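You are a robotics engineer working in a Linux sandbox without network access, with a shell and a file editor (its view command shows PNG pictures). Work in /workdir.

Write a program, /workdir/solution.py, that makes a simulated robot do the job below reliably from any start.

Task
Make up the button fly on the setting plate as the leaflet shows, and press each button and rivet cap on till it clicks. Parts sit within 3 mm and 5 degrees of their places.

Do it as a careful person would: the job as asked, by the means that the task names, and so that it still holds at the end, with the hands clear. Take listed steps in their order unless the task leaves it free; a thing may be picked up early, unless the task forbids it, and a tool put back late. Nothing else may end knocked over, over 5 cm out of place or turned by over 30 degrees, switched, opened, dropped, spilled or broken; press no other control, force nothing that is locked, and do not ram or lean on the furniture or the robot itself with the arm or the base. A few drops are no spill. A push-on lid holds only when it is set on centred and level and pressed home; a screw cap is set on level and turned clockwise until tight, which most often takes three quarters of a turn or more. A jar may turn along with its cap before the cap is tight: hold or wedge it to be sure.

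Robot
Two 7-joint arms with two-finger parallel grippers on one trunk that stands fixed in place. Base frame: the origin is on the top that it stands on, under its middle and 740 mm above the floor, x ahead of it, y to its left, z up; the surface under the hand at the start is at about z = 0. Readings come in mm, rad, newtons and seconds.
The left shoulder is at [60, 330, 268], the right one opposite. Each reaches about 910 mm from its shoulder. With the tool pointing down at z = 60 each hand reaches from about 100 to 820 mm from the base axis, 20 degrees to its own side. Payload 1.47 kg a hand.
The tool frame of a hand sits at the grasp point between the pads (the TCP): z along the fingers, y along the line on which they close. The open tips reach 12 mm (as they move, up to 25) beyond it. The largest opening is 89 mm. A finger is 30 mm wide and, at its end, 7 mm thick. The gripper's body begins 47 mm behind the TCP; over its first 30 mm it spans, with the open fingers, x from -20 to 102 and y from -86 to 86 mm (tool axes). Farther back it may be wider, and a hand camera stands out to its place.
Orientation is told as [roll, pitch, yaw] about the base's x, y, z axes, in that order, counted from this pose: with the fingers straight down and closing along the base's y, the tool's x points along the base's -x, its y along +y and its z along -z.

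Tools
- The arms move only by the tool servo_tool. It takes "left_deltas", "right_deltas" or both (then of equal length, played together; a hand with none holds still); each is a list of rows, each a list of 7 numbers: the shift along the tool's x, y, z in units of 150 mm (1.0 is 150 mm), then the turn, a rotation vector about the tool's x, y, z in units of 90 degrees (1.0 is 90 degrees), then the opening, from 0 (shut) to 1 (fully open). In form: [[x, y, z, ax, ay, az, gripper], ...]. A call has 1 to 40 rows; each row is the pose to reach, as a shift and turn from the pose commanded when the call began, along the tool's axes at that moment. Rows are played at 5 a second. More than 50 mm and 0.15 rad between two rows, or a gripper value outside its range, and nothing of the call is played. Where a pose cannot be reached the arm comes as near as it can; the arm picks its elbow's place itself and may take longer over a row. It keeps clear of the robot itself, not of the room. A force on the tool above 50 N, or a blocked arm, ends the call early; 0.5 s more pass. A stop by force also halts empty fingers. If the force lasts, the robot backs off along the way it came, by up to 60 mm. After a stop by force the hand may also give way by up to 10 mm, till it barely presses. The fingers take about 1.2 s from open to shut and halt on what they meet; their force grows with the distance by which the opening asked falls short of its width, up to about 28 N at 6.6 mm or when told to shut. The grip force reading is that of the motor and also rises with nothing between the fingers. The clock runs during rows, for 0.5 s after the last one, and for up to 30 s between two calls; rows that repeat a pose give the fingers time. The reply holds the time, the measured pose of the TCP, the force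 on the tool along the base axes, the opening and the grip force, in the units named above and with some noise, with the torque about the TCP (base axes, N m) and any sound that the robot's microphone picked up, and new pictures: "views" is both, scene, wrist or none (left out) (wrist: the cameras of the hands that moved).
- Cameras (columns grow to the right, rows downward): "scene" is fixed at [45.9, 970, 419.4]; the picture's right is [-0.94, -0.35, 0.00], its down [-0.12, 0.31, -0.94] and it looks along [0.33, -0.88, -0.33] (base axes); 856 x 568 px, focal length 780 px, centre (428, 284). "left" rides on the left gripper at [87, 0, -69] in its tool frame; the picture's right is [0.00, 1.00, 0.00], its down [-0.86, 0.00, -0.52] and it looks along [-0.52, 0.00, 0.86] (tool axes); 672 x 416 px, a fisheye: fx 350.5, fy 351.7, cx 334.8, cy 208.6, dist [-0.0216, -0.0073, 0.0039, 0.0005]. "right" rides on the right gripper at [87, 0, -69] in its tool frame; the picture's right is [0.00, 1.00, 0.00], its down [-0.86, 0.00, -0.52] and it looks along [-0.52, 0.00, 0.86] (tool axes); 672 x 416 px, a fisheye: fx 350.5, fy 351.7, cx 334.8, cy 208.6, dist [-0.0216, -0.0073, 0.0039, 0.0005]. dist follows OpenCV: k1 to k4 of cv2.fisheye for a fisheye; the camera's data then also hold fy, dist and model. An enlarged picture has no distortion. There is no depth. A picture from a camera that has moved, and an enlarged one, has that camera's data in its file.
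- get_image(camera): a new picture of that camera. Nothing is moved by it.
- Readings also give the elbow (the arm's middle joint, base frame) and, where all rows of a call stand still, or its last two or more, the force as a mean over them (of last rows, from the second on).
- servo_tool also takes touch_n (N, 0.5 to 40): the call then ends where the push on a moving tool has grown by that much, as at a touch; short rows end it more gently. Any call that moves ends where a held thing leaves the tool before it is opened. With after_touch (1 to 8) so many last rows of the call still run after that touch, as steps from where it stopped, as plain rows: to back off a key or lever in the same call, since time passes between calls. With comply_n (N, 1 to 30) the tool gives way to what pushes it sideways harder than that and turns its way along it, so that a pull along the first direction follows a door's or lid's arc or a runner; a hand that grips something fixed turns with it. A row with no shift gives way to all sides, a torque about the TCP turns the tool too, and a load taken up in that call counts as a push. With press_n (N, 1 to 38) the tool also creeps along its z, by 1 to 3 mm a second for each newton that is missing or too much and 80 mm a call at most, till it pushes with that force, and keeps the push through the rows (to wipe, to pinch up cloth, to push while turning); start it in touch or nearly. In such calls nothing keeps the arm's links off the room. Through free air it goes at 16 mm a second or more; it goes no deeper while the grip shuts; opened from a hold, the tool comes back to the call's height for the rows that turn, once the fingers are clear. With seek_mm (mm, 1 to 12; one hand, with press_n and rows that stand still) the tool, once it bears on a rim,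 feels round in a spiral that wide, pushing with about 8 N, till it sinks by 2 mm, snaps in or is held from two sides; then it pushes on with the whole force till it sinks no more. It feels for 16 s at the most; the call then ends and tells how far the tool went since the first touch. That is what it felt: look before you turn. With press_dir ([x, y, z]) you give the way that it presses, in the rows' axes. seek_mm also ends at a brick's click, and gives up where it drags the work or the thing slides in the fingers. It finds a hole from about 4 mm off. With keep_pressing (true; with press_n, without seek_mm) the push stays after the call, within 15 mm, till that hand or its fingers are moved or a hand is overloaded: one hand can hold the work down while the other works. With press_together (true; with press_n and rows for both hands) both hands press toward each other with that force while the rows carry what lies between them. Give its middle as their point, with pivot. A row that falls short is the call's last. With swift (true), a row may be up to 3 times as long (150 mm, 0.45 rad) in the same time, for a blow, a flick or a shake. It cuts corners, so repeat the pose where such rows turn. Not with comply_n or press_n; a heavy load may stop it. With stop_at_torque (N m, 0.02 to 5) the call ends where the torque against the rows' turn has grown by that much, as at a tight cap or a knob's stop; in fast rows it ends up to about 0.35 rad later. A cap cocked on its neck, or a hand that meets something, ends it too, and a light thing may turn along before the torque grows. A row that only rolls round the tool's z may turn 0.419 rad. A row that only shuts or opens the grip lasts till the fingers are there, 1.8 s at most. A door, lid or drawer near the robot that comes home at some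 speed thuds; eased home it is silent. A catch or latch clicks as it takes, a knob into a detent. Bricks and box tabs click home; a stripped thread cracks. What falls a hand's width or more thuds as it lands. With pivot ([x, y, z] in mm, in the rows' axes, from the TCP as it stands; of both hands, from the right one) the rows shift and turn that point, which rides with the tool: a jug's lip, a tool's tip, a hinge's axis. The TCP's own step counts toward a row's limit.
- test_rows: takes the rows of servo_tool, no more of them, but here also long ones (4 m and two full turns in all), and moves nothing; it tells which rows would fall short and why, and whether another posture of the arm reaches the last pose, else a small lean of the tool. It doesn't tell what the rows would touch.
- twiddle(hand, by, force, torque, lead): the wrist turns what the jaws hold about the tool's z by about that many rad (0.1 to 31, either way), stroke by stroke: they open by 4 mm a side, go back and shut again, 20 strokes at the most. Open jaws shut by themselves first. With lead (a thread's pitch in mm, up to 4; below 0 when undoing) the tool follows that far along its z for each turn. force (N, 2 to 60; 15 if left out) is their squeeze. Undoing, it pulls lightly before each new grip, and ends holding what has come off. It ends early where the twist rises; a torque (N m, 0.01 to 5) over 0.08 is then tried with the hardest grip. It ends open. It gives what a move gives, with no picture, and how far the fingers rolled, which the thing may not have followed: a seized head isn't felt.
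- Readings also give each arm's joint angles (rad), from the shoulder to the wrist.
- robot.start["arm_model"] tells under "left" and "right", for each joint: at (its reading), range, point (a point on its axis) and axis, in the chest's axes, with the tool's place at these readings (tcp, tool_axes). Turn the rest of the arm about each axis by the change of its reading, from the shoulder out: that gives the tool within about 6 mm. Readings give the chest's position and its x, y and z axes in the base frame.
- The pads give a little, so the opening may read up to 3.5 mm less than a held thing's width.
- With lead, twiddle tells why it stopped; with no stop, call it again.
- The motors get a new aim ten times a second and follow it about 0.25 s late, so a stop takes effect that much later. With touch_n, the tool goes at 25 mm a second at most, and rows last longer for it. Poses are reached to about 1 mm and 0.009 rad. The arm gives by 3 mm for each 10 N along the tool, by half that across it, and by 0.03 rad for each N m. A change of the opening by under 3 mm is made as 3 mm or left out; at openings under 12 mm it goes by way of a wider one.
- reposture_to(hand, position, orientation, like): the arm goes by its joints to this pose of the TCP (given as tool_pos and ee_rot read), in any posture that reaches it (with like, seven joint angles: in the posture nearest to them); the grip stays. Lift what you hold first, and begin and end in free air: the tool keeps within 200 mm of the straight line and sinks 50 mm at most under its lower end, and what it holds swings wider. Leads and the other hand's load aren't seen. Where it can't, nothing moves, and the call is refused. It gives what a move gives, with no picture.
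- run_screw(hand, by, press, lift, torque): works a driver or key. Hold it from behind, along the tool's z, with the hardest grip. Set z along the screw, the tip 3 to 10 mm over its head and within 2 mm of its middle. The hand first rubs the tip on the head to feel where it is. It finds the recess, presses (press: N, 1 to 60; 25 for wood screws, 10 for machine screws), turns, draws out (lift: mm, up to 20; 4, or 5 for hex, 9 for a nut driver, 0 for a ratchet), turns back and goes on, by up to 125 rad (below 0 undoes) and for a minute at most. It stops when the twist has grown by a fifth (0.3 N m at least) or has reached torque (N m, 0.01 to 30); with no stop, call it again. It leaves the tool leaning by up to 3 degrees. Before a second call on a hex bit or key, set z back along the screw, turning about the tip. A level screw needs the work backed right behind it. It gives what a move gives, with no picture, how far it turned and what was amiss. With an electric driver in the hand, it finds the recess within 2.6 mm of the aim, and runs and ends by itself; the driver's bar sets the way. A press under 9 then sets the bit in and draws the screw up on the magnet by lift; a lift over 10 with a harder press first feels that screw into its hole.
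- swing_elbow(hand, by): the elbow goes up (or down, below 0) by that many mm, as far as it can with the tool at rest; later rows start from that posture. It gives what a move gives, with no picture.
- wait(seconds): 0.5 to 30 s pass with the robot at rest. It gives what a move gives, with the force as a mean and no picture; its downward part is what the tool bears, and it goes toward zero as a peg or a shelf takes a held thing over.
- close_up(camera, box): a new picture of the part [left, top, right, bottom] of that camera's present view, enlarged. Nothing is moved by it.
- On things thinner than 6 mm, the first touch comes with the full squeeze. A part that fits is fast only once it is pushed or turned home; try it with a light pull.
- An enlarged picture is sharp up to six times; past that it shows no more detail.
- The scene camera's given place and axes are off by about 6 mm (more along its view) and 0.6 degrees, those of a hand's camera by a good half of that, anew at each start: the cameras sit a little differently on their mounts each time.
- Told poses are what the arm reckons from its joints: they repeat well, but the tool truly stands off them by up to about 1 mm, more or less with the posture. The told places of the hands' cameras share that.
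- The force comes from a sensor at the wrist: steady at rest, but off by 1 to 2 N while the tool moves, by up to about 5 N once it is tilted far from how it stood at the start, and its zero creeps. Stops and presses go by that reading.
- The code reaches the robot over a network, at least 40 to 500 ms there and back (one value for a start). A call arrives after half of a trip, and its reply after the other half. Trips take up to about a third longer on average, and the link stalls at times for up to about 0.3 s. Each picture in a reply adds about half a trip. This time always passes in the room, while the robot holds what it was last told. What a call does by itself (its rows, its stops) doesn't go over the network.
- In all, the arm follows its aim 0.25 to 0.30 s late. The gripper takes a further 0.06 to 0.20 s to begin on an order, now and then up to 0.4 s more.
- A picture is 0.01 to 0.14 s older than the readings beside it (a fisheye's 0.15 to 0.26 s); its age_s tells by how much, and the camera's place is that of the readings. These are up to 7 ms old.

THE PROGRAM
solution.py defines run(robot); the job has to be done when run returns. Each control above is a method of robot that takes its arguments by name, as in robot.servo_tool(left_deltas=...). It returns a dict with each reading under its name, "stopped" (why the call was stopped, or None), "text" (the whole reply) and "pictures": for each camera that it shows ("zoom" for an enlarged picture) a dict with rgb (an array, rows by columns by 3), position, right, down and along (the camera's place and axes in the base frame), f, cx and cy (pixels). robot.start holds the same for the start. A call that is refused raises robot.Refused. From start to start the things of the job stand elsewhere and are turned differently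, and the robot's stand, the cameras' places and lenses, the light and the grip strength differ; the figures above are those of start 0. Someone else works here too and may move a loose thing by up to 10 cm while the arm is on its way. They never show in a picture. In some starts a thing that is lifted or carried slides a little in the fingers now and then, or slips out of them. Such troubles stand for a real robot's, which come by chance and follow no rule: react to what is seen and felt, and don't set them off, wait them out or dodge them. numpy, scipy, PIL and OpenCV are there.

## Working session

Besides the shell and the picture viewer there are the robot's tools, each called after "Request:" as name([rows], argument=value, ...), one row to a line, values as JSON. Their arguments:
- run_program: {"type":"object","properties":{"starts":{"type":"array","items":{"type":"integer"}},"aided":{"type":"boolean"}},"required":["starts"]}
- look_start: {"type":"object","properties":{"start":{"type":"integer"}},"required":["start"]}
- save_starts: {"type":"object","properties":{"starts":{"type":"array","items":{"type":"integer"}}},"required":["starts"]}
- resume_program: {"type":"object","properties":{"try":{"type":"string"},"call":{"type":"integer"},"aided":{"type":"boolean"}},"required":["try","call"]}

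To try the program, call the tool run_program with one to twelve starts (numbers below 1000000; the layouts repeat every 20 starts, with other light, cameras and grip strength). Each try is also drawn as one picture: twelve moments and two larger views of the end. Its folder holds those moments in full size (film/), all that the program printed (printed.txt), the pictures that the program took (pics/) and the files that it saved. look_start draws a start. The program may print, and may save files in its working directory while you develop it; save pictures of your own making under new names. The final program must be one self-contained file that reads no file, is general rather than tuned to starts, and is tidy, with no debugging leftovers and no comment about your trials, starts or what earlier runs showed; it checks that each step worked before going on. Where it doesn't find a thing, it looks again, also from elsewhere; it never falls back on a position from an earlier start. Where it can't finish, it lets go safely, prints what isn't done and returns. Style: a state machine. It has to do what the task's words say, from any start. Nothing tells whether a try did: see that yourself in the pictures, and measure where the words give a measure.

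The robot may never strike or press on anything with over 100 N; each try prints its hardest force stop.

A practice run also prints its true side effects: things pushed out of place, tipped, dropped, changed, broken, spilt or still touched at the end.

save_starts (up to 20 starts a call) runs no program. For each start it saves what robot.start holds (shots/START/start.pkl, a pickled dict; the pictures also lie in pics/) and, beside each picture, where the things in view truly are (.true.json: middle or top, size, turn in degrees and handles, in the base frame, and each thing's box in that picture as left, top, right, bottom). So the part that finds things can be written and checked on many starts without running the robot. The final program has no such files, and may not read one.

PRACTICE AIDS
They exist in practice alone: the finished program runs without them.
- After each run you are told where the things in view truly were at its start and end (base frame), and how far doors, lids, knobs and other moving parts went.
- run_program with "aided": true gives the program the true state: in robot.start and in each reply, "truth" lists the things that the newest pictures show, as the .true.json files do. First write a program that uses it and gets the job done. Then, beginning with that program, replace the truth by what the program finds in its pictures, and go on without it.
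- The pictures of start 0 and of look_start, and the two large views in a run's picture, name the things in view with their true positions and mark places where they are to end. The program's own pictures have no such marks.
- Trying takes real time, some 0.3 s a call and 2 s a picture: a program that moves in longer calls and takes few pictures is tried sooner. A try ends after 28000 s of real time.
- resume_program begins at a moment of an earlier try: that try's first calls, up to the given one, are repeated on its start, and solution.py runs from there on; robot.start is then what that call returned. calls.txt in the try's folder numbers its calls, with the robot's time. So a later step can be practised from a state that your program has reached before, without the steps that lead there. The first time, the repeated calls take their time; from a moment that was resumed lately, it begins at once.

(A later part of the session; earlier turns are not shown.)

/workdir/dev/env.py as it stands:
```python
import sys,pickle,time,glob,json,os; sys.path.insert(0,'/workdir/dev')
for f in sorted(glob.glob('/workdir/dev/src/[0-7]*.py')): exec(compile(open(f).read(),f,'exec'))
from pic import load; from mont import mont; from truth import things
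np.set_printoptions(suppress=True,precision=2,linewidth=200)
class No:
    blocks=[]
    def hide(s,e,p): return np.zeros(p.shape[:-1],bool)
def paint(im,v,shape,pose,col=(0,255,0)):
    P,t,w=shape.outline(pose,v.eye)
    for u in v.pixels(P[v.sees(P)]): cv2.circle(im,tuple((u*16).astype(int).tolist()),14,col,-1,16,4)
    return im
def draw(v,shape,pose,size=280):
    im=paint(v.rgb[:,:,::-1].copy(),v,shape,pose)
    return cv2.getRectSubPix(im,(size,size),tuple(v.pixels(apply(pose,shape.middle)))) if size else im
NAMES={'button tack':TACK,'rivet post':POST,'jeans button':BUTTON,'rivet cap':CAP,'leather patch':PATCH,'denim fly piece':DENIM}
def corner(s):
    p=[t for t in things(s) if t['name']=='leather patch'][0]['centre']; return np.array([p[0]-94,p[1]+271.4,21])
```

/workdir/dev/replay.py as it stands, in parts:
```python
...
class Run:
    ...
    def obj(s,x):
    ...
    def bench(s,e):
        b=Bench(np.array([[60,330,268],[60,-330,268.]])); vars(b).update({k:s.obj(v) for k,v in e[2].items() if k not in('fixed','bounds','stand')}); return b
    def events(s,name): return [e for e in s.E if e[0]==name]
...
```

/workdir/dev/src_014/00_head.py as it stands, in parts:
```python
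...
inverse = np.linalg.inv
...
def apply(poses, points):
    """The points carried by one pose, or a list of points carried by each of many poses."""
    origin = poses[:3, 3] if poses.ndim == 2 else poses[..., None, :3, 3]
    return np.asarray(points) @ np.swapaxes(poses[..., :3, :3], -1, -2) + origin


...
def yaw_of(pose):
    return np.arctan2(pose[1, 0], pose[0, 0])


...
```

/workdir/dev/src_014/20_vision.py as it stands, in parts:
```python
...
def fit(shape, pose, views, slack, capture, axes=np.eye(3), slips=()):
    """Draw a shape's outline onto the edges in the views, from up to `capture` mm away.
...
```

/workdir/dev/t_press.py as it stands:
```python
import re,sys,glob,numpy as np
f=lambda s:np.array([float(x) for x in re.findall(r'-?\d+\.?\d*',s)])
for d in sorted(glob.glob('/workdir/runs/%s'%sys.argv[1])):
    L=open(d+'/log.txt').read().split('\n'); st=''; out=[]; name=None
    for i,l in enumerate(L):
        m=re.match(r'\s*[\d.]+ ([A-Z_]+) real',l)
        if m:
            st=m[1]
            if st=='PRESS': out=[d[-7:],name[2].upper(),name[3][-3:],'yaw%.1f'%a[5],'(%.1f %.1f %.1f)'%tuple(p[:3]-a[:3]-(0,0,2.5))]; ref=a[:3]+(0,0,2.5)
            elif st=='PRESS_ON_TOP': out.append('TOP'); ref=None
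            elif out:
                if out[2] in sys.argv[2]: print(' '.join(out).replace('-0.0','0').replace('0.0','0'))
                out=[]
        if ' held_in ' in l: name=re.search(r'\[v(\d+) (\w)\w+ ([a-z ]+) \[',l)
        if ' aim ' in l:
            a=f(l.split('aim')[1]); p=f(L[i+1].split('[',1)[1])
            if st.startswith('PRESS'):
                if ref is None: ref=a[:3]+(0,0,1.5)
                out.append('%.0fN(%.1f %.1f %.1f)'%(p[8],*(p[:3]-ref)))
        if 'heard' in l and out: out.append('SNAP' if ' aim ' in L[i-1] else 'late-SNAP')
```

```bash
cd /workdir/runs/014_start42; n=$(grep -n "grip(.* denim" log.txt | head -1 | cut -d: -f1); sed -n "$n,$((n+175))p" log.txt | grep -v "^ *[0-9.]* *#[0-9]* servo_.* w [0-9.]* *$" | cut -c1-200; grep BA log.txt
```

```text
 353.7      _best_grip [[denim[349.03 374.87  27.  ]/0]] -> grip(left denim[349.03 374.87  27.  ]/0 direct=True w=42 cost=5.6 lean=0 inhand=[57.   -0.   18.76] z[-0. -0. -1.]) (0.2s)
 353.7 APPROACH real 607
 366.2         #218 repost right [ 526.6  -303.2   398.42] rot [-0.052, -0.085, -1.4] F [0.4, 0.1, -0.1] w 14.1  q [ 1.29  0.1  -1.27  1.5   0.01  1.65 -1.72] dq 0.05
 368.5         #219 repost left [394.34 395.01 120.32] rot [-0.002, 0.002, -1.569] F [0.0, -0.2, 0.5] w 14.7  q [-0.19 -0.26 -0.    2.65 -0.    0.75  1.38] dq 0.01
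 370.2      identify_flat [denim [349.03 374.87  27.  ] v77] -> denim[348.91 373.94  27.  ]/0 s=0.58 e=118 (0.6s)
 370.2      refit [denim[349.03 374.87  27.  ]/0 v77] -> True (0.6s)
 370.2      _best_grip [[denim[348.91 373.94  27.  ]/0]] -> grip(left denim[348.91 373.94  27.  ]/0 direct=True w=42 cost=0.8 lean=0 inhand=[57.    0.   18.76] z[-0.  0. -1.]) (0.1s)
 370.2 PICK real 619
 370.2           aim [394.39 393.99  45.76] [0.0, -0.0, -1.57]
 379.5 CARRY real 628
 381.3         #225 repost left [314.74 172.71  73.92] rot [-0.002, 0.0, -1.571] F [0.3, -0.1, 0.2] w 42.0  q [ 0.56 -0.27 -0.01  2.83 -0.01  0.58  2.13] dq 0.01
 381.3 ALIGN real 631
 383.0      held_in [v78 left denim [57.38  0.   19.12] z[-0.  0. -1.]] -> [56.65  0.07 20.15] z[ 0.017 -0.007 -1.   ] (0.9s)
 383.0 LOWER real 635
 383.0           aim [315.31 173.76  64.17] [-0.007, 0.017, -1.57]
 386.8           aim [315.31 173.76  60.17] [-0.007, 0.017, -1.57]
 387.8           aim [315.31 173.76  56.17] [-0.007, 0.017, -1.57]
 388.9           aim [315.31 173.76  41.67] [-0.007, 0.017, -1.57]
 390.6         #231 servo_ left [315.64 173.51  55.22] rot [-0.005, 0.012, -1.569] F [0.3, 0.0, 1.5] w 42.0 stopped in row 5 (left hand): the force on the tool changed by as much as was asked; the com
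 390.6 ALIGN real 647
 392.7      held_in [v79 left denim [56.65  0.07 20.15] z[ 0.017 -0.007 -1.   ]] -> [56.85 -0.06 20.58] z[ 0.021 -0.005 -1.   ] (1.0s)
 392.7 LOWER real 653
 392.7           aim [315.32 174.18  64.37] [-0.005, 0.021, -1.571]
 396.5           aim [315.32 174.18  60.37] [-0.005, 0.021, -1.571]
 397.6           aim [315.32 174.18  56.37] [-0.005, 0.021, -1.571]
 398.7           aim [315.32 174.18  41.87] [-0.005, 0.021, -1.571]
 400.4         #237 servo_ left [315.84 174.11  55.32] rot [-0.005, 0.014, -1.569] F [0.1, 0.0, 0.9] w 42.0 stopped in row 5 (left hand): the force on the tool changed by as much as was asked; the com
 400.4 ALIGN real 664
 402.5      held_in [v80 left denim [56.85 -0.06 20.58] z[ 0.021 -0.005 -1.   ]] -> [56.75 -0.01 20.41] z[ 0.02  -0.006 -1.   ] (1.0s)
 402.5 LOWER real 670
 402.5           aim [315.36 172.91  64.27] [-0.006, 0.02, -1.57]
 406.3           aim [315.36 172.91  60.27] [-0.006, 0.02, -1.57]
 407.4           aim [315.36 172.91  56.27] [-0.006, 0.02, -1.57]
 408.4           aim [315.36 172.91  41.77] [-0.006, 0.02, -1.57]
 409.9         #243 servo_ left [315.84 172.61  55.52] rot [-0.007, 0.016, -1.569] F [0.3, -0.2, 0.9] w 42.0 stopped in row 4 (left hand): the force on the tool changed by as much as was asked; the co
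 409.9 ALIGN real 681
 412.1      held_in [v81 left denim [56.75 -0.01 20.41] z[ 0.02  -0.006 -1.   ]] -> [56.74 -0.12 20.38] z[ 0.02  -0.008 -1.   ] (1.4s)
 412.1 LOWER real 687
 412.1           aim [315.49 175.02  64.27] [-0.008, 0.02, -1.57]
 415.9           aim [315.49 175.02  60.27] [-0.008, 0.02, -1.57]
 417.0           aim [315.49 175.02  56.27] [-0.008, 0.02, -1.57]
 418.0           aim [315.49 175.02  41.77] [-0.008, 0.02, -1.57]
 419.9         #249 servo_ left [315.14 174.81  54.92] rot [-0.014, 0.01, -1.569] F [0.3, 0.2, 1.4] w 42.0 stopped in row 6 (left hand): the force on the tool changed by as much as was asked; the comm
 419.9 ALIGN real 699
 422.0      held_in [v82 left denim [56.74 -0.12 20.38] z[ 0.02  -0.008 -1.   ]] -> [56.74 -0.18 20.3 ] z[ 0.02  -0.009 -1.   ] (1.5s)
 422.0 LOWER real 705
 422.0           aim [315.6  172.22  64.15] [-0.009, 0.02, -1.57]
 425.7           aim [315.6  172.22  60.15] [-0.009, 0.02, -1.57]
 426.8           aim [315.6  172.22  56.15] [-0.009, 0.02, -1.57]
 427.9           aim [315.6  172.22  41.65] [-0.009, 0.02, -1.57]
 431.8         #255 servo_ left [315.44 171.51  46.52] rot [-0.007, 0.019, -1.571] F [-0.5, 0.2, 1.1] w 42.0 stopped in row 16 (left hand): the force on the tool changed by as much as was asked; the c
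 434.7 CHECK real 732
 434.7      is_seated [v83 seat] -> True (0.1s)
 434.7 TICK_OFF real 732
 434.7 CHOOSE real 732
 434.7      _best_grip [[leather patch[412.08 -41.45  19.68]/0]] -> grip(right leather patch[412.08 -41.45  19.68]/0 direct=True w=68 cost=5.4 lean=0 inhand=[ 0.   -0.   14.93] z[ 0.  0. -1.]) (0.1s)
 434.7 APPROACH real 733
 437.5         #259 repost left [500.14 487.51 398.62] rot [0.01, 0.101, -0.639] F [0.1, -0.2, 0.5] w 55.2  q [ 0.8   0.1  -1.17  1.5   0.    1.65  2.13] dq 0.05
 439.8         #260 repost right [412.   -40.8  120.32] rot [-0.008, -0.003, -0.005] F [1.3, 0.9, -0.4] w 14.1  q [ 0.7   0.11 -0.01  2.25 -0.01  0.79 -2.44] dq 0.01
 441.9      identify_flat [leather patch [412.08 -41.45  19.68] v84] -> leather patch[411.05 -39.31  23.  ]/0 s=0.80 e=69 (0.6s)
 441.9      refit [leather patch[412.08 -41.45  19.68]/0 v84] -> True (0.6s)
 441.9      _best_grip [[leather patch[411.05 -39.31  23.  ]/0]] -> grip(right leather patch[411.05 -39.31  23.  ]/0 direct=True w=68 cost=1.1 lean=0 inhand=[ 0.    0.   14.93] z[ 0. -0. -1.]) (0.1s)
 441.9 PICK real 739
 441.9           aim [411.05 -39.31  37.93] [0.0, 0.0, -0.002]
 451.9 CARRY real 752
 455.2         #266 repost right [249.4  230.5   68.72] rot [-0.002, 0.005, -1.569] F [1.3, 0.7, -0.5] w 68.0  q [ 1.26  0.59 -0.02  1.71  0.02  0.84 -0.34] dq 0.02
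 455.2 ALIGN real 758
 456.9      held_in [v85 right leather patch [ 0.35  0.   15.02] z[ 0. -0. -1.]] -> [ 0.36 -0.05 14.97] z[-0.005 -0.005 -1.   ] (0.7s)
 456.9 LOWER real 763
 456.9           aim [249.32 230.57  62.97] [-0.005, -0.005, -1.574]
 460.3           aim [249.32 230.57  58.97] [-0.005, -0.005, -1.574]
 461.4           aim [249.32 230.57  54.97] [-0.005, -0.005, -1.574]
 462.5           aim [249.32 230.57  40.47] [-0.005, -0.005, -1.574]
 465.7         #272 servo_ right [249.3  231.2   49.12] rot [0.0, -0.003, -1.576] F [1.1, 0.8, 0.6] w 68.0 stopped in row 13 (right hand): the force on the tool changed by as much as was asked; the co
 465.7 ALIGN real 779
 468.0      held_in [v86 right leather patch [ 0.36 -0.05 14.97] z[-0.005 -0.005 -1.   ]] -> [ 0.63 -0.03 14.9 ] z[ 0.008 -0.005 -1.   ] (0.5s)
 468.0 LOWER real 785
 468.0           aim [249.3 230.8  62.9] [-0.005, 0.008, -1.571]
 471.3           aim [249.3 230.8  58.9] [-0.005, 0.008, -1.571]
 472.4           aim [249.3 230.8  54.9] [-0.005, 0.008, -1.571]
 473.5           aim [249.3 230.8  40.4] [-0.005, 0.008, -1.571]
 476.4         #278 servo_ right [249.9  232.2   49.12] rot [-0.004, 0.003, -1.576] F [1.0, 0.1, 0.5] w 68.0 stopped in row 11 (right hand): the force on the tool changed by as much as was asked; the 
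 476.4 ALIGN real 801
 478.7      held_in [v87 right leather patch [ 0.63 -0.03 14.9 ] z[ 0.008 -0.005 -1.   ]] -> [ 0.7   0.02 14.86] z[ 0.007 -0.003 -1.   ] (0.7s)
 478.7 LOWER real 807
 478.7           aim [249.21 229.36  62.85] [-0.003, 0.007, -1.567]
 482.1           aim [249.21 229.36  58.85] [-0.003, 0.007, -1.567]
 483.2           aim [249.21 229.36  54.85] [-0.003, 0.007, -1.567]
 484.3           aim [249.21 229.36  40.35] [-0.003, 0.007, -1.567]
 488.4         #284 servo_ right [248.9  229.7   44.62] rot [-0.004, 0.012, -1.567] F [1.0, 0.8, 0.5] w 68.0 stopped in row 17 (right hand): the force on the tool changed by as much as was asked; the 
 491.1 CHECK real 828
 491.1      is_seated [v88 seat] -> True (0.0s)
 491.1 TICK_OFF real 828
 491.1 CHOOSE real 828
 491.1      _best_grip [[button[323.62 -95.68  14.3 ]/0 button[260.06   1.92  14.3 ]/0 button[171.59  89.67  14.3 ]/0 button[138.5  -54.91   5.3 ]/180 button[ 449.8  -130.02   14.3 ]/0]] -> grip(right
 491.1 APPROACH real 829
 493.9         #288 repost right [171.3   89.7   75.42] rot [0.002, 0.0, -1.655] F [1.1, 0.3, -0.2] w 80.3  q [ 1.27  0.14  0.04  2.37 -0.01  0.64 -0.16] dq 0.04
 495.7      identify [[171.59  89.67  14.3 ] [v23 v89] brass [-0. -0.  1.]] -> button[170.99  88.32  14.3 ]/0 s=0.91 e=82 (2.4s)
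 495.7      refit [button[171.59  89.67  14.3 ]/0 v89] -> True (2.4s)
 495.7      _best_grip [[button[170.99  88.32  14.3 ]/0]] -> grip(right button[170.99  88.32  14.3 ]/0 direct=True w=19 cost=0.8 lean=0 inhand=[ 0.    0.   29.39] z[-0.  0. -1.]) (0.3s)
 495.7 PICK real 836
 495.7           aim [170.99  88.32  38.39] [0.0, 0.0, -1.659]
 504.8 CARRY real 847
 507.3         #294 repost right [315.1  230.8   79.22] rot [0.002, -0.002, -0.436] F [1.2, 0.5, 0.0] w 18.5  q [ 1.13  0.65  0.02  1.57 -0.02  0.92 -1.55] dq 0.02
 507.3 ALIGN real 850
 508.6      held_in [v90 right button [-0.47  0.   29.12] z[-0.  0. -1.]] -> [-0.33  0.02 29.13] z[-0.005 -0.001 -1.   ] (1.1s)
 508.6 LOWER real 854
 508.6           aim [314.86 230.89  74.13] [0.0, -0.0, -0.438]
 510.4           aim [314.86 230.89  70.13] [0.0, -0.0, -0.438]
 511.5           aim [314.86 230.89  66.13] [0.0, -0.0, -0.438]
 512.6           aim [314.86 230.89  51.63] [0.0, -0.0, -0.438]
 516.9         #300 servo_ right [315.   231.5   55.02] rot [0.002, -0.002, -0.445] F [0.9, 1.1, 0.8] w 18.5 stopped in row 18 (right hand): the force on the tool changed by as much as was asked; the 
 516.9 PRESS real 867
 516.9           aim [314.49 230.37  51.42] [-0.002, -0.002, -0.445]
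 518.8           aim [313.53 228.27  44.54] [-0.01, -0.002, -0.445]
 521.5         #302 servo_ right [314.9  231.2   53.22] rot [0.004, 0.0, -0.445] F [0.3, 0.6, 11.4] w 18.5  heard: snap
 521.5           aim [315.   231.5   53.52] [0.002, -0.002, -0.445]
 525.7 PRESS_ON_TOP real 896
 525.7 TICK_OFF real 896
 525.7 CHOOSE real 896
  40.9      BA [ 0.1  -1.54  0.81 -0.41 -0.08  0.24  1.19 -0.07  0.01] rms 0.122 max 0.24 n 111
  72.3      BA [ 3.43  3.02 -2.52 -1.71 -0.37 -0.29  1.06 -0.11 -0.04] rms 0.244 max 0.73 n 99
 683.5   SETBACK pick the fingers met something beside the button
 704.3   SETBACK pick the fingers met something beside the button
 729.9   SETBACK pick the fingers met something beside the button
 755.7   SETBACK pick the fingers met something beside the button
 780.0   SETBACK pick the fingers met something beside the button
 804.1   SETBACK pick the fingers met something beside the button
 830.0   SETBACK pick the fingers met something beside the button
 866.3   SETBACK pick the fingers met something beside the button
 890.3   SETBACK pick the fingers met something beside the button
 915.5   SETBACK pick the fingers met something beside the button
 941.4   SETBACK pick the fingers met something beside the button
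 965.2   SETBACK pick the fingers met something beside the button
```

```bash
cd /workdir/dev; cat t_v.py; python t_v.py 014_start42:78,83,85,88
```

```text
# usage: t_v.py run:n,n,n ...   draws mat + identified parts in those views
exec(open('/workdir/dev/replay.py').read())
out=[]
for a in sys.argv[1:]:
    d,ns=a.split(':'); R=Run(d)
    for n in map(int,ns.split(',')):
        v=R.view(n); im=v.rgb[:,:,::-1].copy(); t=''
        for k,e in enumerate(R.E):
            if e[0]=='identify' and e[1][1][-1][1]==n or e[0]=='identify_flat' and e[1][2][1]==n:
                m=R.obj(e[3]); paint(im,v,m.shape,m.pose); t=short(m)
                paint(im,v,MAT,R.bench(R.E[min(k+1,len(R.E)-1)]).mat.pose,(255,0,255))
            if e[0]=='held_in' and e[1][0][1]==n:
                a=R.obj(e[1]); paint(im,v,a[2],a[1].pose@e[3]); t='held'
        out.append(label(tile(im,'%s v%d'%(d,n),S),t,30) if (S:=int(os.environ.get('S',420))) else 0)
cv2.imwrite('/workdir/dev/m1.png',mont(out,min(4,len(out))))
```

View /workdir/dev/m1.png

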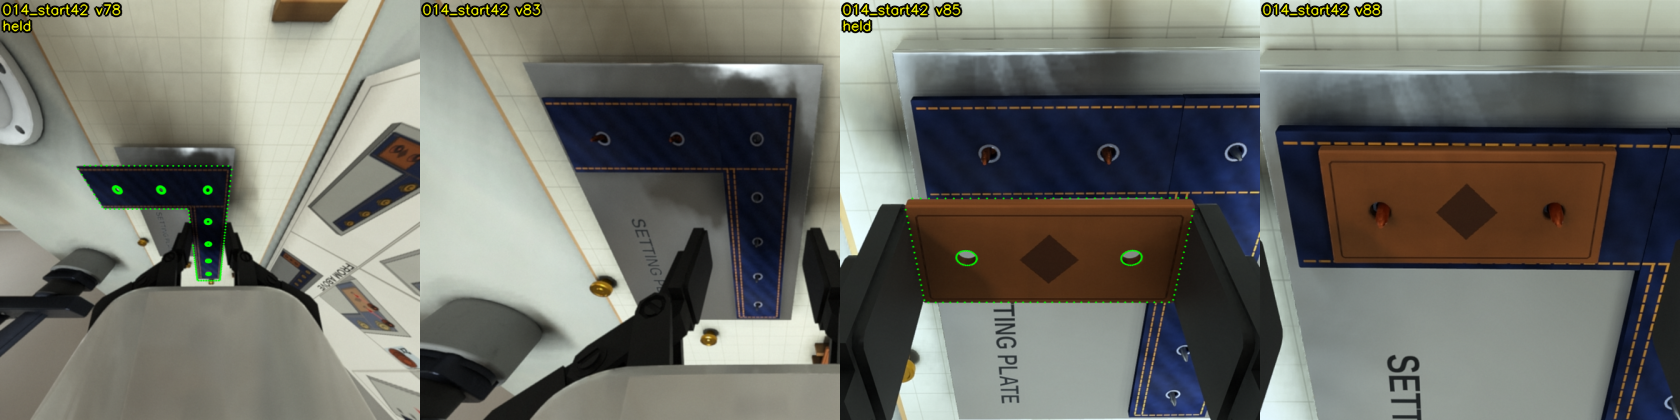

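```bash
cd /workdir/dev; cat > t_den.py <<'E'
exec(open('/workdir/dev/replay.py').read())
for d in sorted(glob.glob('/workdir/runs/%s'%sys.argv[1])):
    r=Run(os.path.basename(d)); out=[]
    for e in r.events('is_seated'):
        if e[1][1][1] not in('denim','leather patch'): continue
        v,seat=r.obj(e[1]); b=r.bench(e); pose=b.plate.pose@seat.place
        m=fit(seat.shape,pose,[v],(3,3,2,.03,.03,.03),1.5); m2=fit(seat.shape,pose,[v],(3,3,.02,1e-4,1e-4,.03),1.5)
        c=seat.shape.holes.mean(axis=0)
        out.append('%s free%s level%s yaw %.3f s=%.2f'%(seat.shape.name[:5],(apply(m.pose,c)-apply(pose,c)).round(1),(apply(m2.pose,c)-apply(pose,c)).round(1)[:2],yaw_of(inverse(pose)@m2.pose),m.share))
    if out:
        ba=[l.split('BA')[1].strip() for l in open(d+'/log.txt') if ' BA ' in l]
        print(os.path.basename(d),b.plate.pose[:2,3].round(1),*out[:2],'|',[x.split('rms')[1] for x in ba])
E
python t_den.py '01[34]*'; cd ../runs/014_start42; grep -E "recess_in|_sight|grip\(.* (tack|rivet post)" log.txt | cut -c1-60,100-260 | grep -v best_grip | head -30; grep -E "recess_in" log.txt | head -30
```

```text
013_start24 [364.8 180.2] denim free[ 0.4  0.3 -0.9] level[ 0.3 -0. ] yaw -0.001 s=0.74 leath free[ 0.9 -0.4 -0.9] level[ 0.9 -1.3] yaw 0.000 s=0.66 | [' 0.095 max 0.22 n 102', ' 0.191 max 0.39 n 102']
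013_start38 [364.4 181.5] denim free[ 0.3 -0.  -0.4] level[ 0.3 -0.2] yaw 0.002 s=0.82 leath free[ 0.5  0.3 -1.3] level[ 0.4 -1. ] yaw -0.004 s=0.75 | [' 0.111 max 0.31 n 102', ' 0.062 max 0.12 n 99']
013_start51 [364.6 180.5] denim free[-0.3 -0.4 -0.8] level[-0.3 -0.7] yaw -0.001 s=0.70 leath free[-0.  -0.7 -1. ] level[ 0.  -1.4] yaw 0.011 s=0.76 | [' 0.072 max 0.25 n 102', ' 0.116 max 0.27 n 105']
013_start55 [365.7 179.6] denim free[-1.  -0.2 -0.3] level[-0.7 -0.2] yaw 0.001 s=0.69 leath free[ 0.8  0.  -0.7] level[0.8 0.7] yaw -0.003 s=0.69 | [' 0.143 max 0.34 n 102', ' 0.226 max 1.25 n 105']
013_start56 [366.  179.1] denim free[ 0.4  0.1 -0.4] level[ 0.3 -0.1] yaw -0.001 s=0.79 leath free[-0.4  0.  -1.2] level[-0.7 -0.9] yaw -0.001 s=0.74 | [' 0.092 max 0.22 n 102', ' 0.100 max 0.24 n 99']
014_start32 [315.  230.4] denim free[-0.2 -0.2 -0.9] level[-0.2 -0. ] yaw 0.005 s=0.78 | [' 0.247 max 0.91 n 111', ' 0.245 max 0.51 n 102']
014_start37 [315.2 229.7] denim free[ 0.4  0.3 -0.5] level[0.4 0.5] yaw 0.004 s=0.79 leath free[ 0.   0.8 -0.8] level[0.1 1.5] yaw 0.004 s=0.74 | [' 0.102 max 0.36 n 111', ' 0.135 max 0.27 n 102']
014_start42 [315.2 230.8] denim free[ 0.3 -1.5 -0.7] level[ 0.3 -1.4] yaw -0.002 s=0.63 leath free[-0.4  0.3 -0.6] level[-0.3  1.1] yaw -0.005 s=0.63 | [' 0.122 max 0.24 n 111', ' 0.244 max 0.73 n 99']
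014_start45 [314.9 180.2] denim free[-0.1  0.1 -0.4] level[-0.1 -0.2] yaw -0.009 s=0.78 leath free[ 0.   0.6 -0.6] level[-0.   1.3] yaw -0.006 s=0.71 | [' 0.078 max 0.23 n 102', ' 0.175 max 1.08 n 99']
014_start46 [315.7 230.2] denim free[-0.4 -0.  -0.8] level[-0.3 -0. ] yaw -0.001 s=0.60 leath free[-0.4  0.3 -0.7] level[-0.3  1.2] yaw 0.001 s=0.69 | [' 0.117 max 0.65 n 111', ' 0.129 max 0.28 n 102']
014_start47 [315.3 230.4] denim free[ 0.5 -0.3 -0.2] level[ 0.5 -0.5] yaw -0.002 s=0.77 leath free[-0.3  0.2 -0.4] level[-0.3  0.6] yaw -0.005 s=0.75 | [' 0.109 max 0.22 n 111', ' 0.091 max 0.19 n 102']
014_start48 [314.9 130.6] denim free[-0.   0.4 -1.2] level[-0.1 -0.1] yaw 0.001 s=0.84 leath free[ 0.4  0.4 -0.9] level[ 0.2 -0.3] yaw 0.002 s=0.71 | [' 0.149 max 1.00 n 99', ' 0.075 max 0.16 n 102']
014_start49 [364.4 180. ] denim free[-0.8 -0.4 -1.2] level[-0.8 -0.9] yaw -0.000 s=0.74 leath free[ 0.1 -0.8 -1. ] level[ 0.  -1.7] yaw 0.005 s=0.68 | [' 0.153 max 0.33 n 102', ' 0.116 max 0.24 n 105']
014_start50 [365.6 180.2] denim free[-0.   0.4 -1.4] level[-0.   0.2] yaw -0.001 s=0.67 leath free[ 0.6 -0.6 -0.6] level[ 0.5 -1.2] yaw 0.004 s=0.68 | [' 0.242 max 1.15 n 102', ' 0.112 max 0.27 n 105']
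014_start53 [364.9 230.2] denim free[-0.3  0.2 -1. ] level[-0.3 -0.1] yaw -0.005 s=0.76 leath free[ 0.  -0.  -1.2] level[ 0.3 -1. ] yaw 0.015 s=0.74 | [' 0.037 max 0.11 n 102', ' 0.175 max 0.51 n 102']
014_start54 [316.  180.5] denim free[-0.6  0.1 -1.1] level[-0.5  0.3] yaw 0.003 s=0.68 leath free[-0.  -0.3 -0.6] level[-0.   0.4] yaw -0.006 s=0.74 | [' 0.219 max 0.97 n 105', ' 0.076 max 0.20 n 102']
014_start60 [315.3 230.6] denim free[ 0.5 -0.5 -0.6] level[ 0.5 -0.7] yaw -0.001 s=0.73 leath free[ 0.4  0.6 -0.4] level[0.4 0.9] yaw -0.001 s=0.70 | [' 0.050 max 0.14 n 111', ' 0.237 max 1.37 n 105']
  23.1      _sight_fingertips [right] -> [0.02 0.11 0.99] (1
  54.5      _sight_fingertips [left] -> [-0.02  0.12  0.99] 
 153.3      recess_in [v49 seat] -> [314.1  230.56  19.  ] z
 162.2      recess_in [v50 seat] -> [314.16 230.66  19.  ] z
 173.0      recess_in [v51 seat] -> [313.57 230.77  19.  ] z
 189.5      recess_in [v53 seat] -> [313.82 192.54  19.  ] z
 201.2      recess_in [v54 seat] -> [314.26 192.49  19.  ] z
 218.0      recess_in [v56 seat] -> [314.16 154.4   19.  ] z
 229.1      recess_in [v57 seat] -> [314.15 154.26  19.  ] z
 252.7      recess_in [v59 seat] -> [313.74 116.27  19.01] z
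 263.7      recess_in [v60 seat] -> [314.21 116.06  19.  ] z
 280.8      recess_in [v62 seat] -> [314.    78.16  19.  ] z
 291.7      recess_in [v63 seat] -> [313.76  78.27  19.  ] z
 310.3      recess_in [v65 seat] -> [270.15 230.67  19.  ] z
 321.4      recess_in [v66 seat] -> [269.75 230.3   19.  ] z
 338.8      recess_in [v68 seat] -> [228.15 230.72  19.  ] z
 350.0      recess_in [v69 seat] -> [228.06 230.82  19.  ] z
 353.7      recess_in [v70 seat] -> [315.32 230.8   19.  ] z
 353.7      recess_in [v71 seat] -> [315.29 192.77  19.  ] z
 353.7      recess_in [v72 seat] -> [315.25 154.73  19.  ] z
 353.7      recess_in [v73 seat] -> [315.12 116.64  19.  ] z
 353.7      recess_in [v74 seat] -> [315.06  78.62  19.  ] z
 353.7      recess_in [v75 seat] -> [270.28 230.85  19.  ] z
 353.7      recess_in [v76 seat] -> [228.12 230.84  19.  ] z
 153.3      recess_in [v49 seat] -> [314.1  230.56  19.  ] z[-0. -0.  1.] (0.9s)
 162.2      recess_in [v50 seat] -> [314.16 230.66  19.  ] z[-0. -0.  1.] (1.3s)
 173.0      recess_in [v51 seat] -> [313.57 230.77  19.  ] z[-0. -0.  1.] (0.8s)
 189.5      recess_in [v53 seat] -> [313.82 192.54  19.  ] z[-0. -0.  1.] (1.0s)
 201.2      recess_in [v54 seat] -> [314.26 192.49  19.  ] z[-0. -0.  1.] (0.8s)
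 218.0      recess_in [v56 seat] -> [314.16 154.4   19.  ] z[-0.  0.  1.] (1.0s)
 229.1      recess_in [v57 seat] -> [314.15 154.26  19.  ] z[-0. -0.  1.] (1.5s)
 252.7      recess_in [v59 seat] -> [313.74 116.27  19.01] z[-0.  0.  1.] (1.1s)
 263.7      recess_in [v60 seat] -> [314.21 116.06  19.  ] z[-0.  0.  1.] (2.5s)
 280.8      recess_in [v62 seat] -> [314.    78.16  19.  ] z[-0. -0.  1.] (0.9s)
 291.7      recess_in [v63 seat] -> [313.76  78.27  19.  ] z[-0.  0.  1.] (1.1s)
 310.3      recess_in [v65 seat] -> [270.15 230.67  19.  ] z[-0. -0.  1.] (2.4s)
 321.4      recess_in [v66 seat] -> [269.75 230.3   19.  ] z[-0. -0.  1.] (0.7s)
 338.8      recess_in [v68 seat] -> [228.15 230.72  19.  ] z[-0. -0.  1.] (2.7s)
 350.0      recess_in [v69 seat] -> [228.06 230.82  19.  ] z[-0. -0.  1.] (1.4s)
 353.7      recess_in [v70 seat] -> [315.32 230.8   19.  ] z[-0. -0.  1.] (3.7s)
 353.7      recess_in [v71 seat] -> [315.29 192.77  19.  ] z[-0. -0.  1.] (2.4s)
 353.7      recess_in [v72 seat] -> [315.25 154.73  19.  ] z[-0.  0.  1.] (1.4s)
 353.7      recess_in [v73 seat] -> [315.12 116.64  19.  ] z[-0.  0.  1.] (1.9s)
 353.7      recess_in [v74 seat] -> [315.06  78.62  19.  ] z[-0.  0.  1.] (0.9s)
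 353.7      recess_in [v75 seat] -> [270.28 230.85  19.  ] z[-0. -0.  1.] (1.8s)
 353.7      recess_in [v76 seat] -> [228.12 230.84  19.  ] z[-0. -0.  1.] (2.2s)
```

```bash
cd /workdir/runs; grep -A14 "passed its limit" 012_start35/log.txt | cut -c1-330 | head -30; cd ../dev; python t_press.py '01[34]*' ton | awk '{print $1,$2,$3,$4; for(i=5;i<=NF;i++) if($i ~ /N\(|SNAP|TOP/) printf "%s ", gensub(/\(.*/,"",1,$i); print ""}' | paste - - | cut -c1-170 | head -90
```

```text
 842.2         #405 servo_ right [322.   182.3   60.84] rot [0.004, 0.002, 2.618] F [1.0, -0.4, 3.0] w 0.0 stopped in row 11 (right hand): the force on the tool passed its limit at 68 N (the readings are from after th
 842.2   SETBACK press_on_top stopped in row 11 (right hand): the force on the tool passed its limit at 68 N (the readings are from after the stop); the commanded pose is now the measured one
 842.2 RECOVER real 1398
 843.6         #406 wait right [322.1  182.5   60.94] rot [0.002, 0.0, 2.618] F [1.0, -0.6, 3.0] w 0.0 
 845.0         #407 wait left [500.78 487.62 398.44] rot [-0.042, 0.094, -1.171] F [-0.6, 0.1, -0.4] w 27.7 
 846.7         #408 servo_ right [321.2  182.6   73.24] rot [0.002, 0.0, 2.62] F [1.1, 0.9, -0.5] w 0.0  heard: snap
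 846.7 INSPECT real 1423
 846.7 SEARCH real 1423
 848.4         #409 repost right [340.7  172.2  230.74] rot [-0.002, 0.071, 2.88] F [1.1, 1.0, -0.5] w 0.0  q [ 1.05  0.34  0.04  1.6  -0.09  1.19  1.39] dq 0.04
 849.8         #410 wait right [340.2  171.8  230.04] rot [0.002, 0.072, 2.88] F [0.8, 1.0, -0.7] w 0.0 
 849.8      _new_spots [v99 .] -> [[282.8  111.29  26.  ] [284.65  21.4   26.  ] [283.71  35.59  26.  ] [283.73  81.01  26.  ] [285.61  50.73  26.  ] [284.69  99.93  26.  ] [303.76 179.69  33.  ] [324.98 180.6   33.  ] [403.23  35.42  14.  ] [282.54 179.7   33.  ] [404.3  197.21  14.  ] [263.33 188.39  30.  ] [437.71 306.11  17.
 849.8      identify [[282.8  111.29  26.  ] [v100] steel] -> tack[281.39 104.59  26.06]/101 s=0.44 e=0 (0.3s)
 849.8      identify [[284.65  21.4   26.  ] [v101] steel] -> tack[285.67  17.3   28.97]/65 s=0.40 e=-3 (0.3s)
 849.8      identify [[283.71  35.59  26.  ] [v101] steel] -> tack[280.64  40.    26.55]/95 s=0.35 e=-11 (0.3s)
 849.8      identify [[283.73  81.01  26.  ] [v100] steel] -> tack[280.58  83.27  25.14]/130 s=0.29 e=-13 (0.3s)
 849.8      identify [[285.61  50.73  26.  ] [v101] steel] -> tack[282.19  42.8   28.73]/69 s=0.38 e=-2 (0.2s)
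start24 L ton yaw1.1	7N 12N 16N 22N 21N SNAP 1N TOP 
start24 L ton yaw1.0	6N 12N 16N 17N SNAP 1N TOP 
start24 L ton yaw0.9	6N 13N 15N SNAP 2N TOP 
start24 L ton yaw0.9	6N 13N 16N 19N 25N SNAP 1N TOP 
start24 R ton yaw-0.6	7N 11N 13N SNAP 2N TOP 
start38 L ton yaw1.1	6N 12N 13N SNAP 1N TOP 
start38 L ton yaw1.1	6N 10N 13N SNAP 1N TOP 
start38 L ton yaw0.9	6N 13N 17N 17N SNAP 1N TOP 
start38 L ton yaw0.9	6N 13N 16N SNAP 1N TOP 
start38 L ton yaw0.8	5N 14N 17N 20N 22N SNAP 1N TOP 
start51 L ton yaw1.2	6N 12N 14N 20N 22N SNAP 1N TOP 
start51 R ton yaw-0.5	5N 12N 16N 19N SNAP 2N TOP 
start51 R ton yaw-0.6	5N 14N 17N 19N 23N SNAP 1N TOP 
start51 R ton yaw-0.8	6N 9N 15N 20N 23N SNAP 1N TOP 
start51 R ton yaw2.5	5N 13N 15N 19N 24N 27N 27N SNAP 2N TOP 
start55 L ton yaw-2.1	8N 10N 14N 22N 23N 27N 26N SNAP 1N TOP 
start55 L ton yaw-2.2	6N 13N 16N 21N 25N 26N SNAP 1N TOP 
start55 L ton yaw-2.2	6N 13N 15N SNAP 1N TOP 
start55 L ton yaw-2.4	6N 13N 16N SNAP 1N TOP 
start55 L ton yaw-2.4	5N 12N 13N SNAP 0N TOP 
start56 L ton yaw1.2	6N 12N 18N 20N 23N 25N SNAP 1N TOP 
start56 L ton yaw1.0	6N 16N 17N 21N 23N SNAP 2N TOP 
start56 L ton yaw0.9	6N 11N 15N 22N 23N 26N SNAP 1N TOP 
start56 R ton yaw-0.7	6N 12N 16N 19N SNAP 2N TOP 
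start56 R ton yaw-0.8	6N 12N 13N SNAP 2N TOP 
start37 R ton yaw-0.5	5N 14N 16N SNAP 2N TOP 
start37 R ton yaw-0.4	5N 13N 17N 20N SNAP 2N TOP 
start37 R ton yaw-0.5	5N 12N 15N SNAP 2N TOP 
start37 R ton yaw-0.5	5N 12N 14N SNAP 1N TOP 
start37 R ton yaw2.6	6N 14N 17N 19N SNAP 1N TOP 
start42 R ton yaw-0.4	4N 11N SNAP 1N TOP 
start42 R ton yaw-0.4	4N 13N 16N SNAP 2N TOP 
start42 R ton yaw-0.5	4N 13N 17N 20N 22N SNAP 1N TOP 
start42 R ton yaw-0.4	5N 12N 14N SNAP 1N TOP 
start45 R ton yaw-0.5	4N 12N 16N 18N SNAP 1N TOP 
start45 R ton yaw-0.5	5N 12N 14N 21N SNAP 1N TOP 
start45 R ton yaw-0.4	5N 14N 15N SNAP 0N TOP 
start45 R ton yaw-0.5	5N 11N 16N SNAP 1N TOP 
start45 L ton yaw0.7	6N 12N 17N 21N SNAP 2N TOP 
start46 R ton yaw2.7	5N 11N 16N 20N 24N 30N SNAP 2N TOP 
start46 R ton yaw2.6	5N 12N 16N 20N 26N 29N SNAP 2N TOP 
start46 R ton yaw2.6	5N 12N 16N 20N 23N 27N SNAP 1N TOP 
start46 R ton yaw2.6	6N 11N 16N SNAP 2N TOP 
start46 R ton yaw2.6	5N 13N 16N 19N 24N 27N SNAP 1N TOP 
start47 R ton yaw-0.4	4N 11N 14N SNAP 1N TOP 
start47 R ton yaw-0.5	4N 12N 16N 18N 23N SNAP 1N TOP 
start47 R ton yaw-0.5	5N 12N 14N SNAP 1N TOP 
start47 R ton yaw-0.5	5N 11N 14N 20N 24N SNAP 1N TOP 
start47 R ton yaw-0.6	5N 13N 16N 20N SNAP 1N TOP 
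start48 L ton yaw1.0	6N 14N 16N 20N 23N 27N 30N SNAP 1N TOP 
start48 L ton yaw0.8	6N 12N 16N 17N SNAP 1N TOP 
start48 L ton yaw0.7	6N 12N 16N SNAP 2N TOP 
start48 L ton yaw0.7	6N 13N 17N 21N SNAP 1N TOP 
start48 R ton yaw-0.7	6N 13N 17N 20N 23N SNAP 2N TOP 
start49 L ton yaw1.1	6N 12N 13N SNAP 1N TOP 
start49 L ton yaw1.1	6N 12N 14N SNAP 1N TOP 
start49 L ton yaw0.9	6N 11N 15N SNAP 1N TOP 
start49 R ton yaw-0.7	5N 12N 15N SNAP 0N TOP 
start49 R ton yaw-0.7	5N 11N 16N 21N 24N 27N SNAP 1N TOP 
start50 L ton yaw1.0	6N 12N 16N SNAP 0N TOP 
start50 L ton yaw1.0	6N 12N 15N 19N SNAP 1N TOP 
start50 R ton yaw-0.5	5N 12N 16N SNAP 1N TOP 
start50 R ton yaw-0.7	5N 12N 14N SNAP 2N TOP 
start50 R ton yaw-0.7	5N 12N 16N 19N SNAP 1N TOP 
start53 L ton yaw1.3	6N 13N 15N SNAP 1N TOP 
start53 L ton yaw1.1	6N 14N 16N 18N SNAP 1N TOP 
start53 L ton yaw1.0	6N 14N 16N 22N 25N 23N SNAP 1N TOP 
start53 L ton yaw1.0	7N 12N 17N 21N 22N SNAP 2N TOP 
start53 L ton yaw1.0	6N 13N 17N 20N 23N SNAP 1N TOP 
start54 R ton yaw-0.4	5N 9N 12N SNAP 2N TOP 
start54 R ton yaw-0.5	5N 9N 15N 17N SNAP 0N TOP 
start54 L ton yaw-2.3	6N 10N 16N 17N SNAP 1N TOP 
start54 R ton yaw-0.6	5N 10N SNAP 0N TOP 
start54 R ton yaw-0.6	4N 11N 14N 18N 22N SNAP 1N TOP 
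start60 R ton yaw-0.4	5N 10N 16N 19N SNAP 1N TOP 
start60 R ton yaw-0.5	5N 12N 15N SNAP 2N TOP 
start60 R ton yaw-0.5	5N 13N 16N 19N 23N SNAP 2N TOP 
start60 R ton yaw-0.5	5N 11N 15N SNAP 2N TOP 
start60 R ton yaw-0.6	6N 13N 18N 21N 25N SNAP 2N TOP 
```

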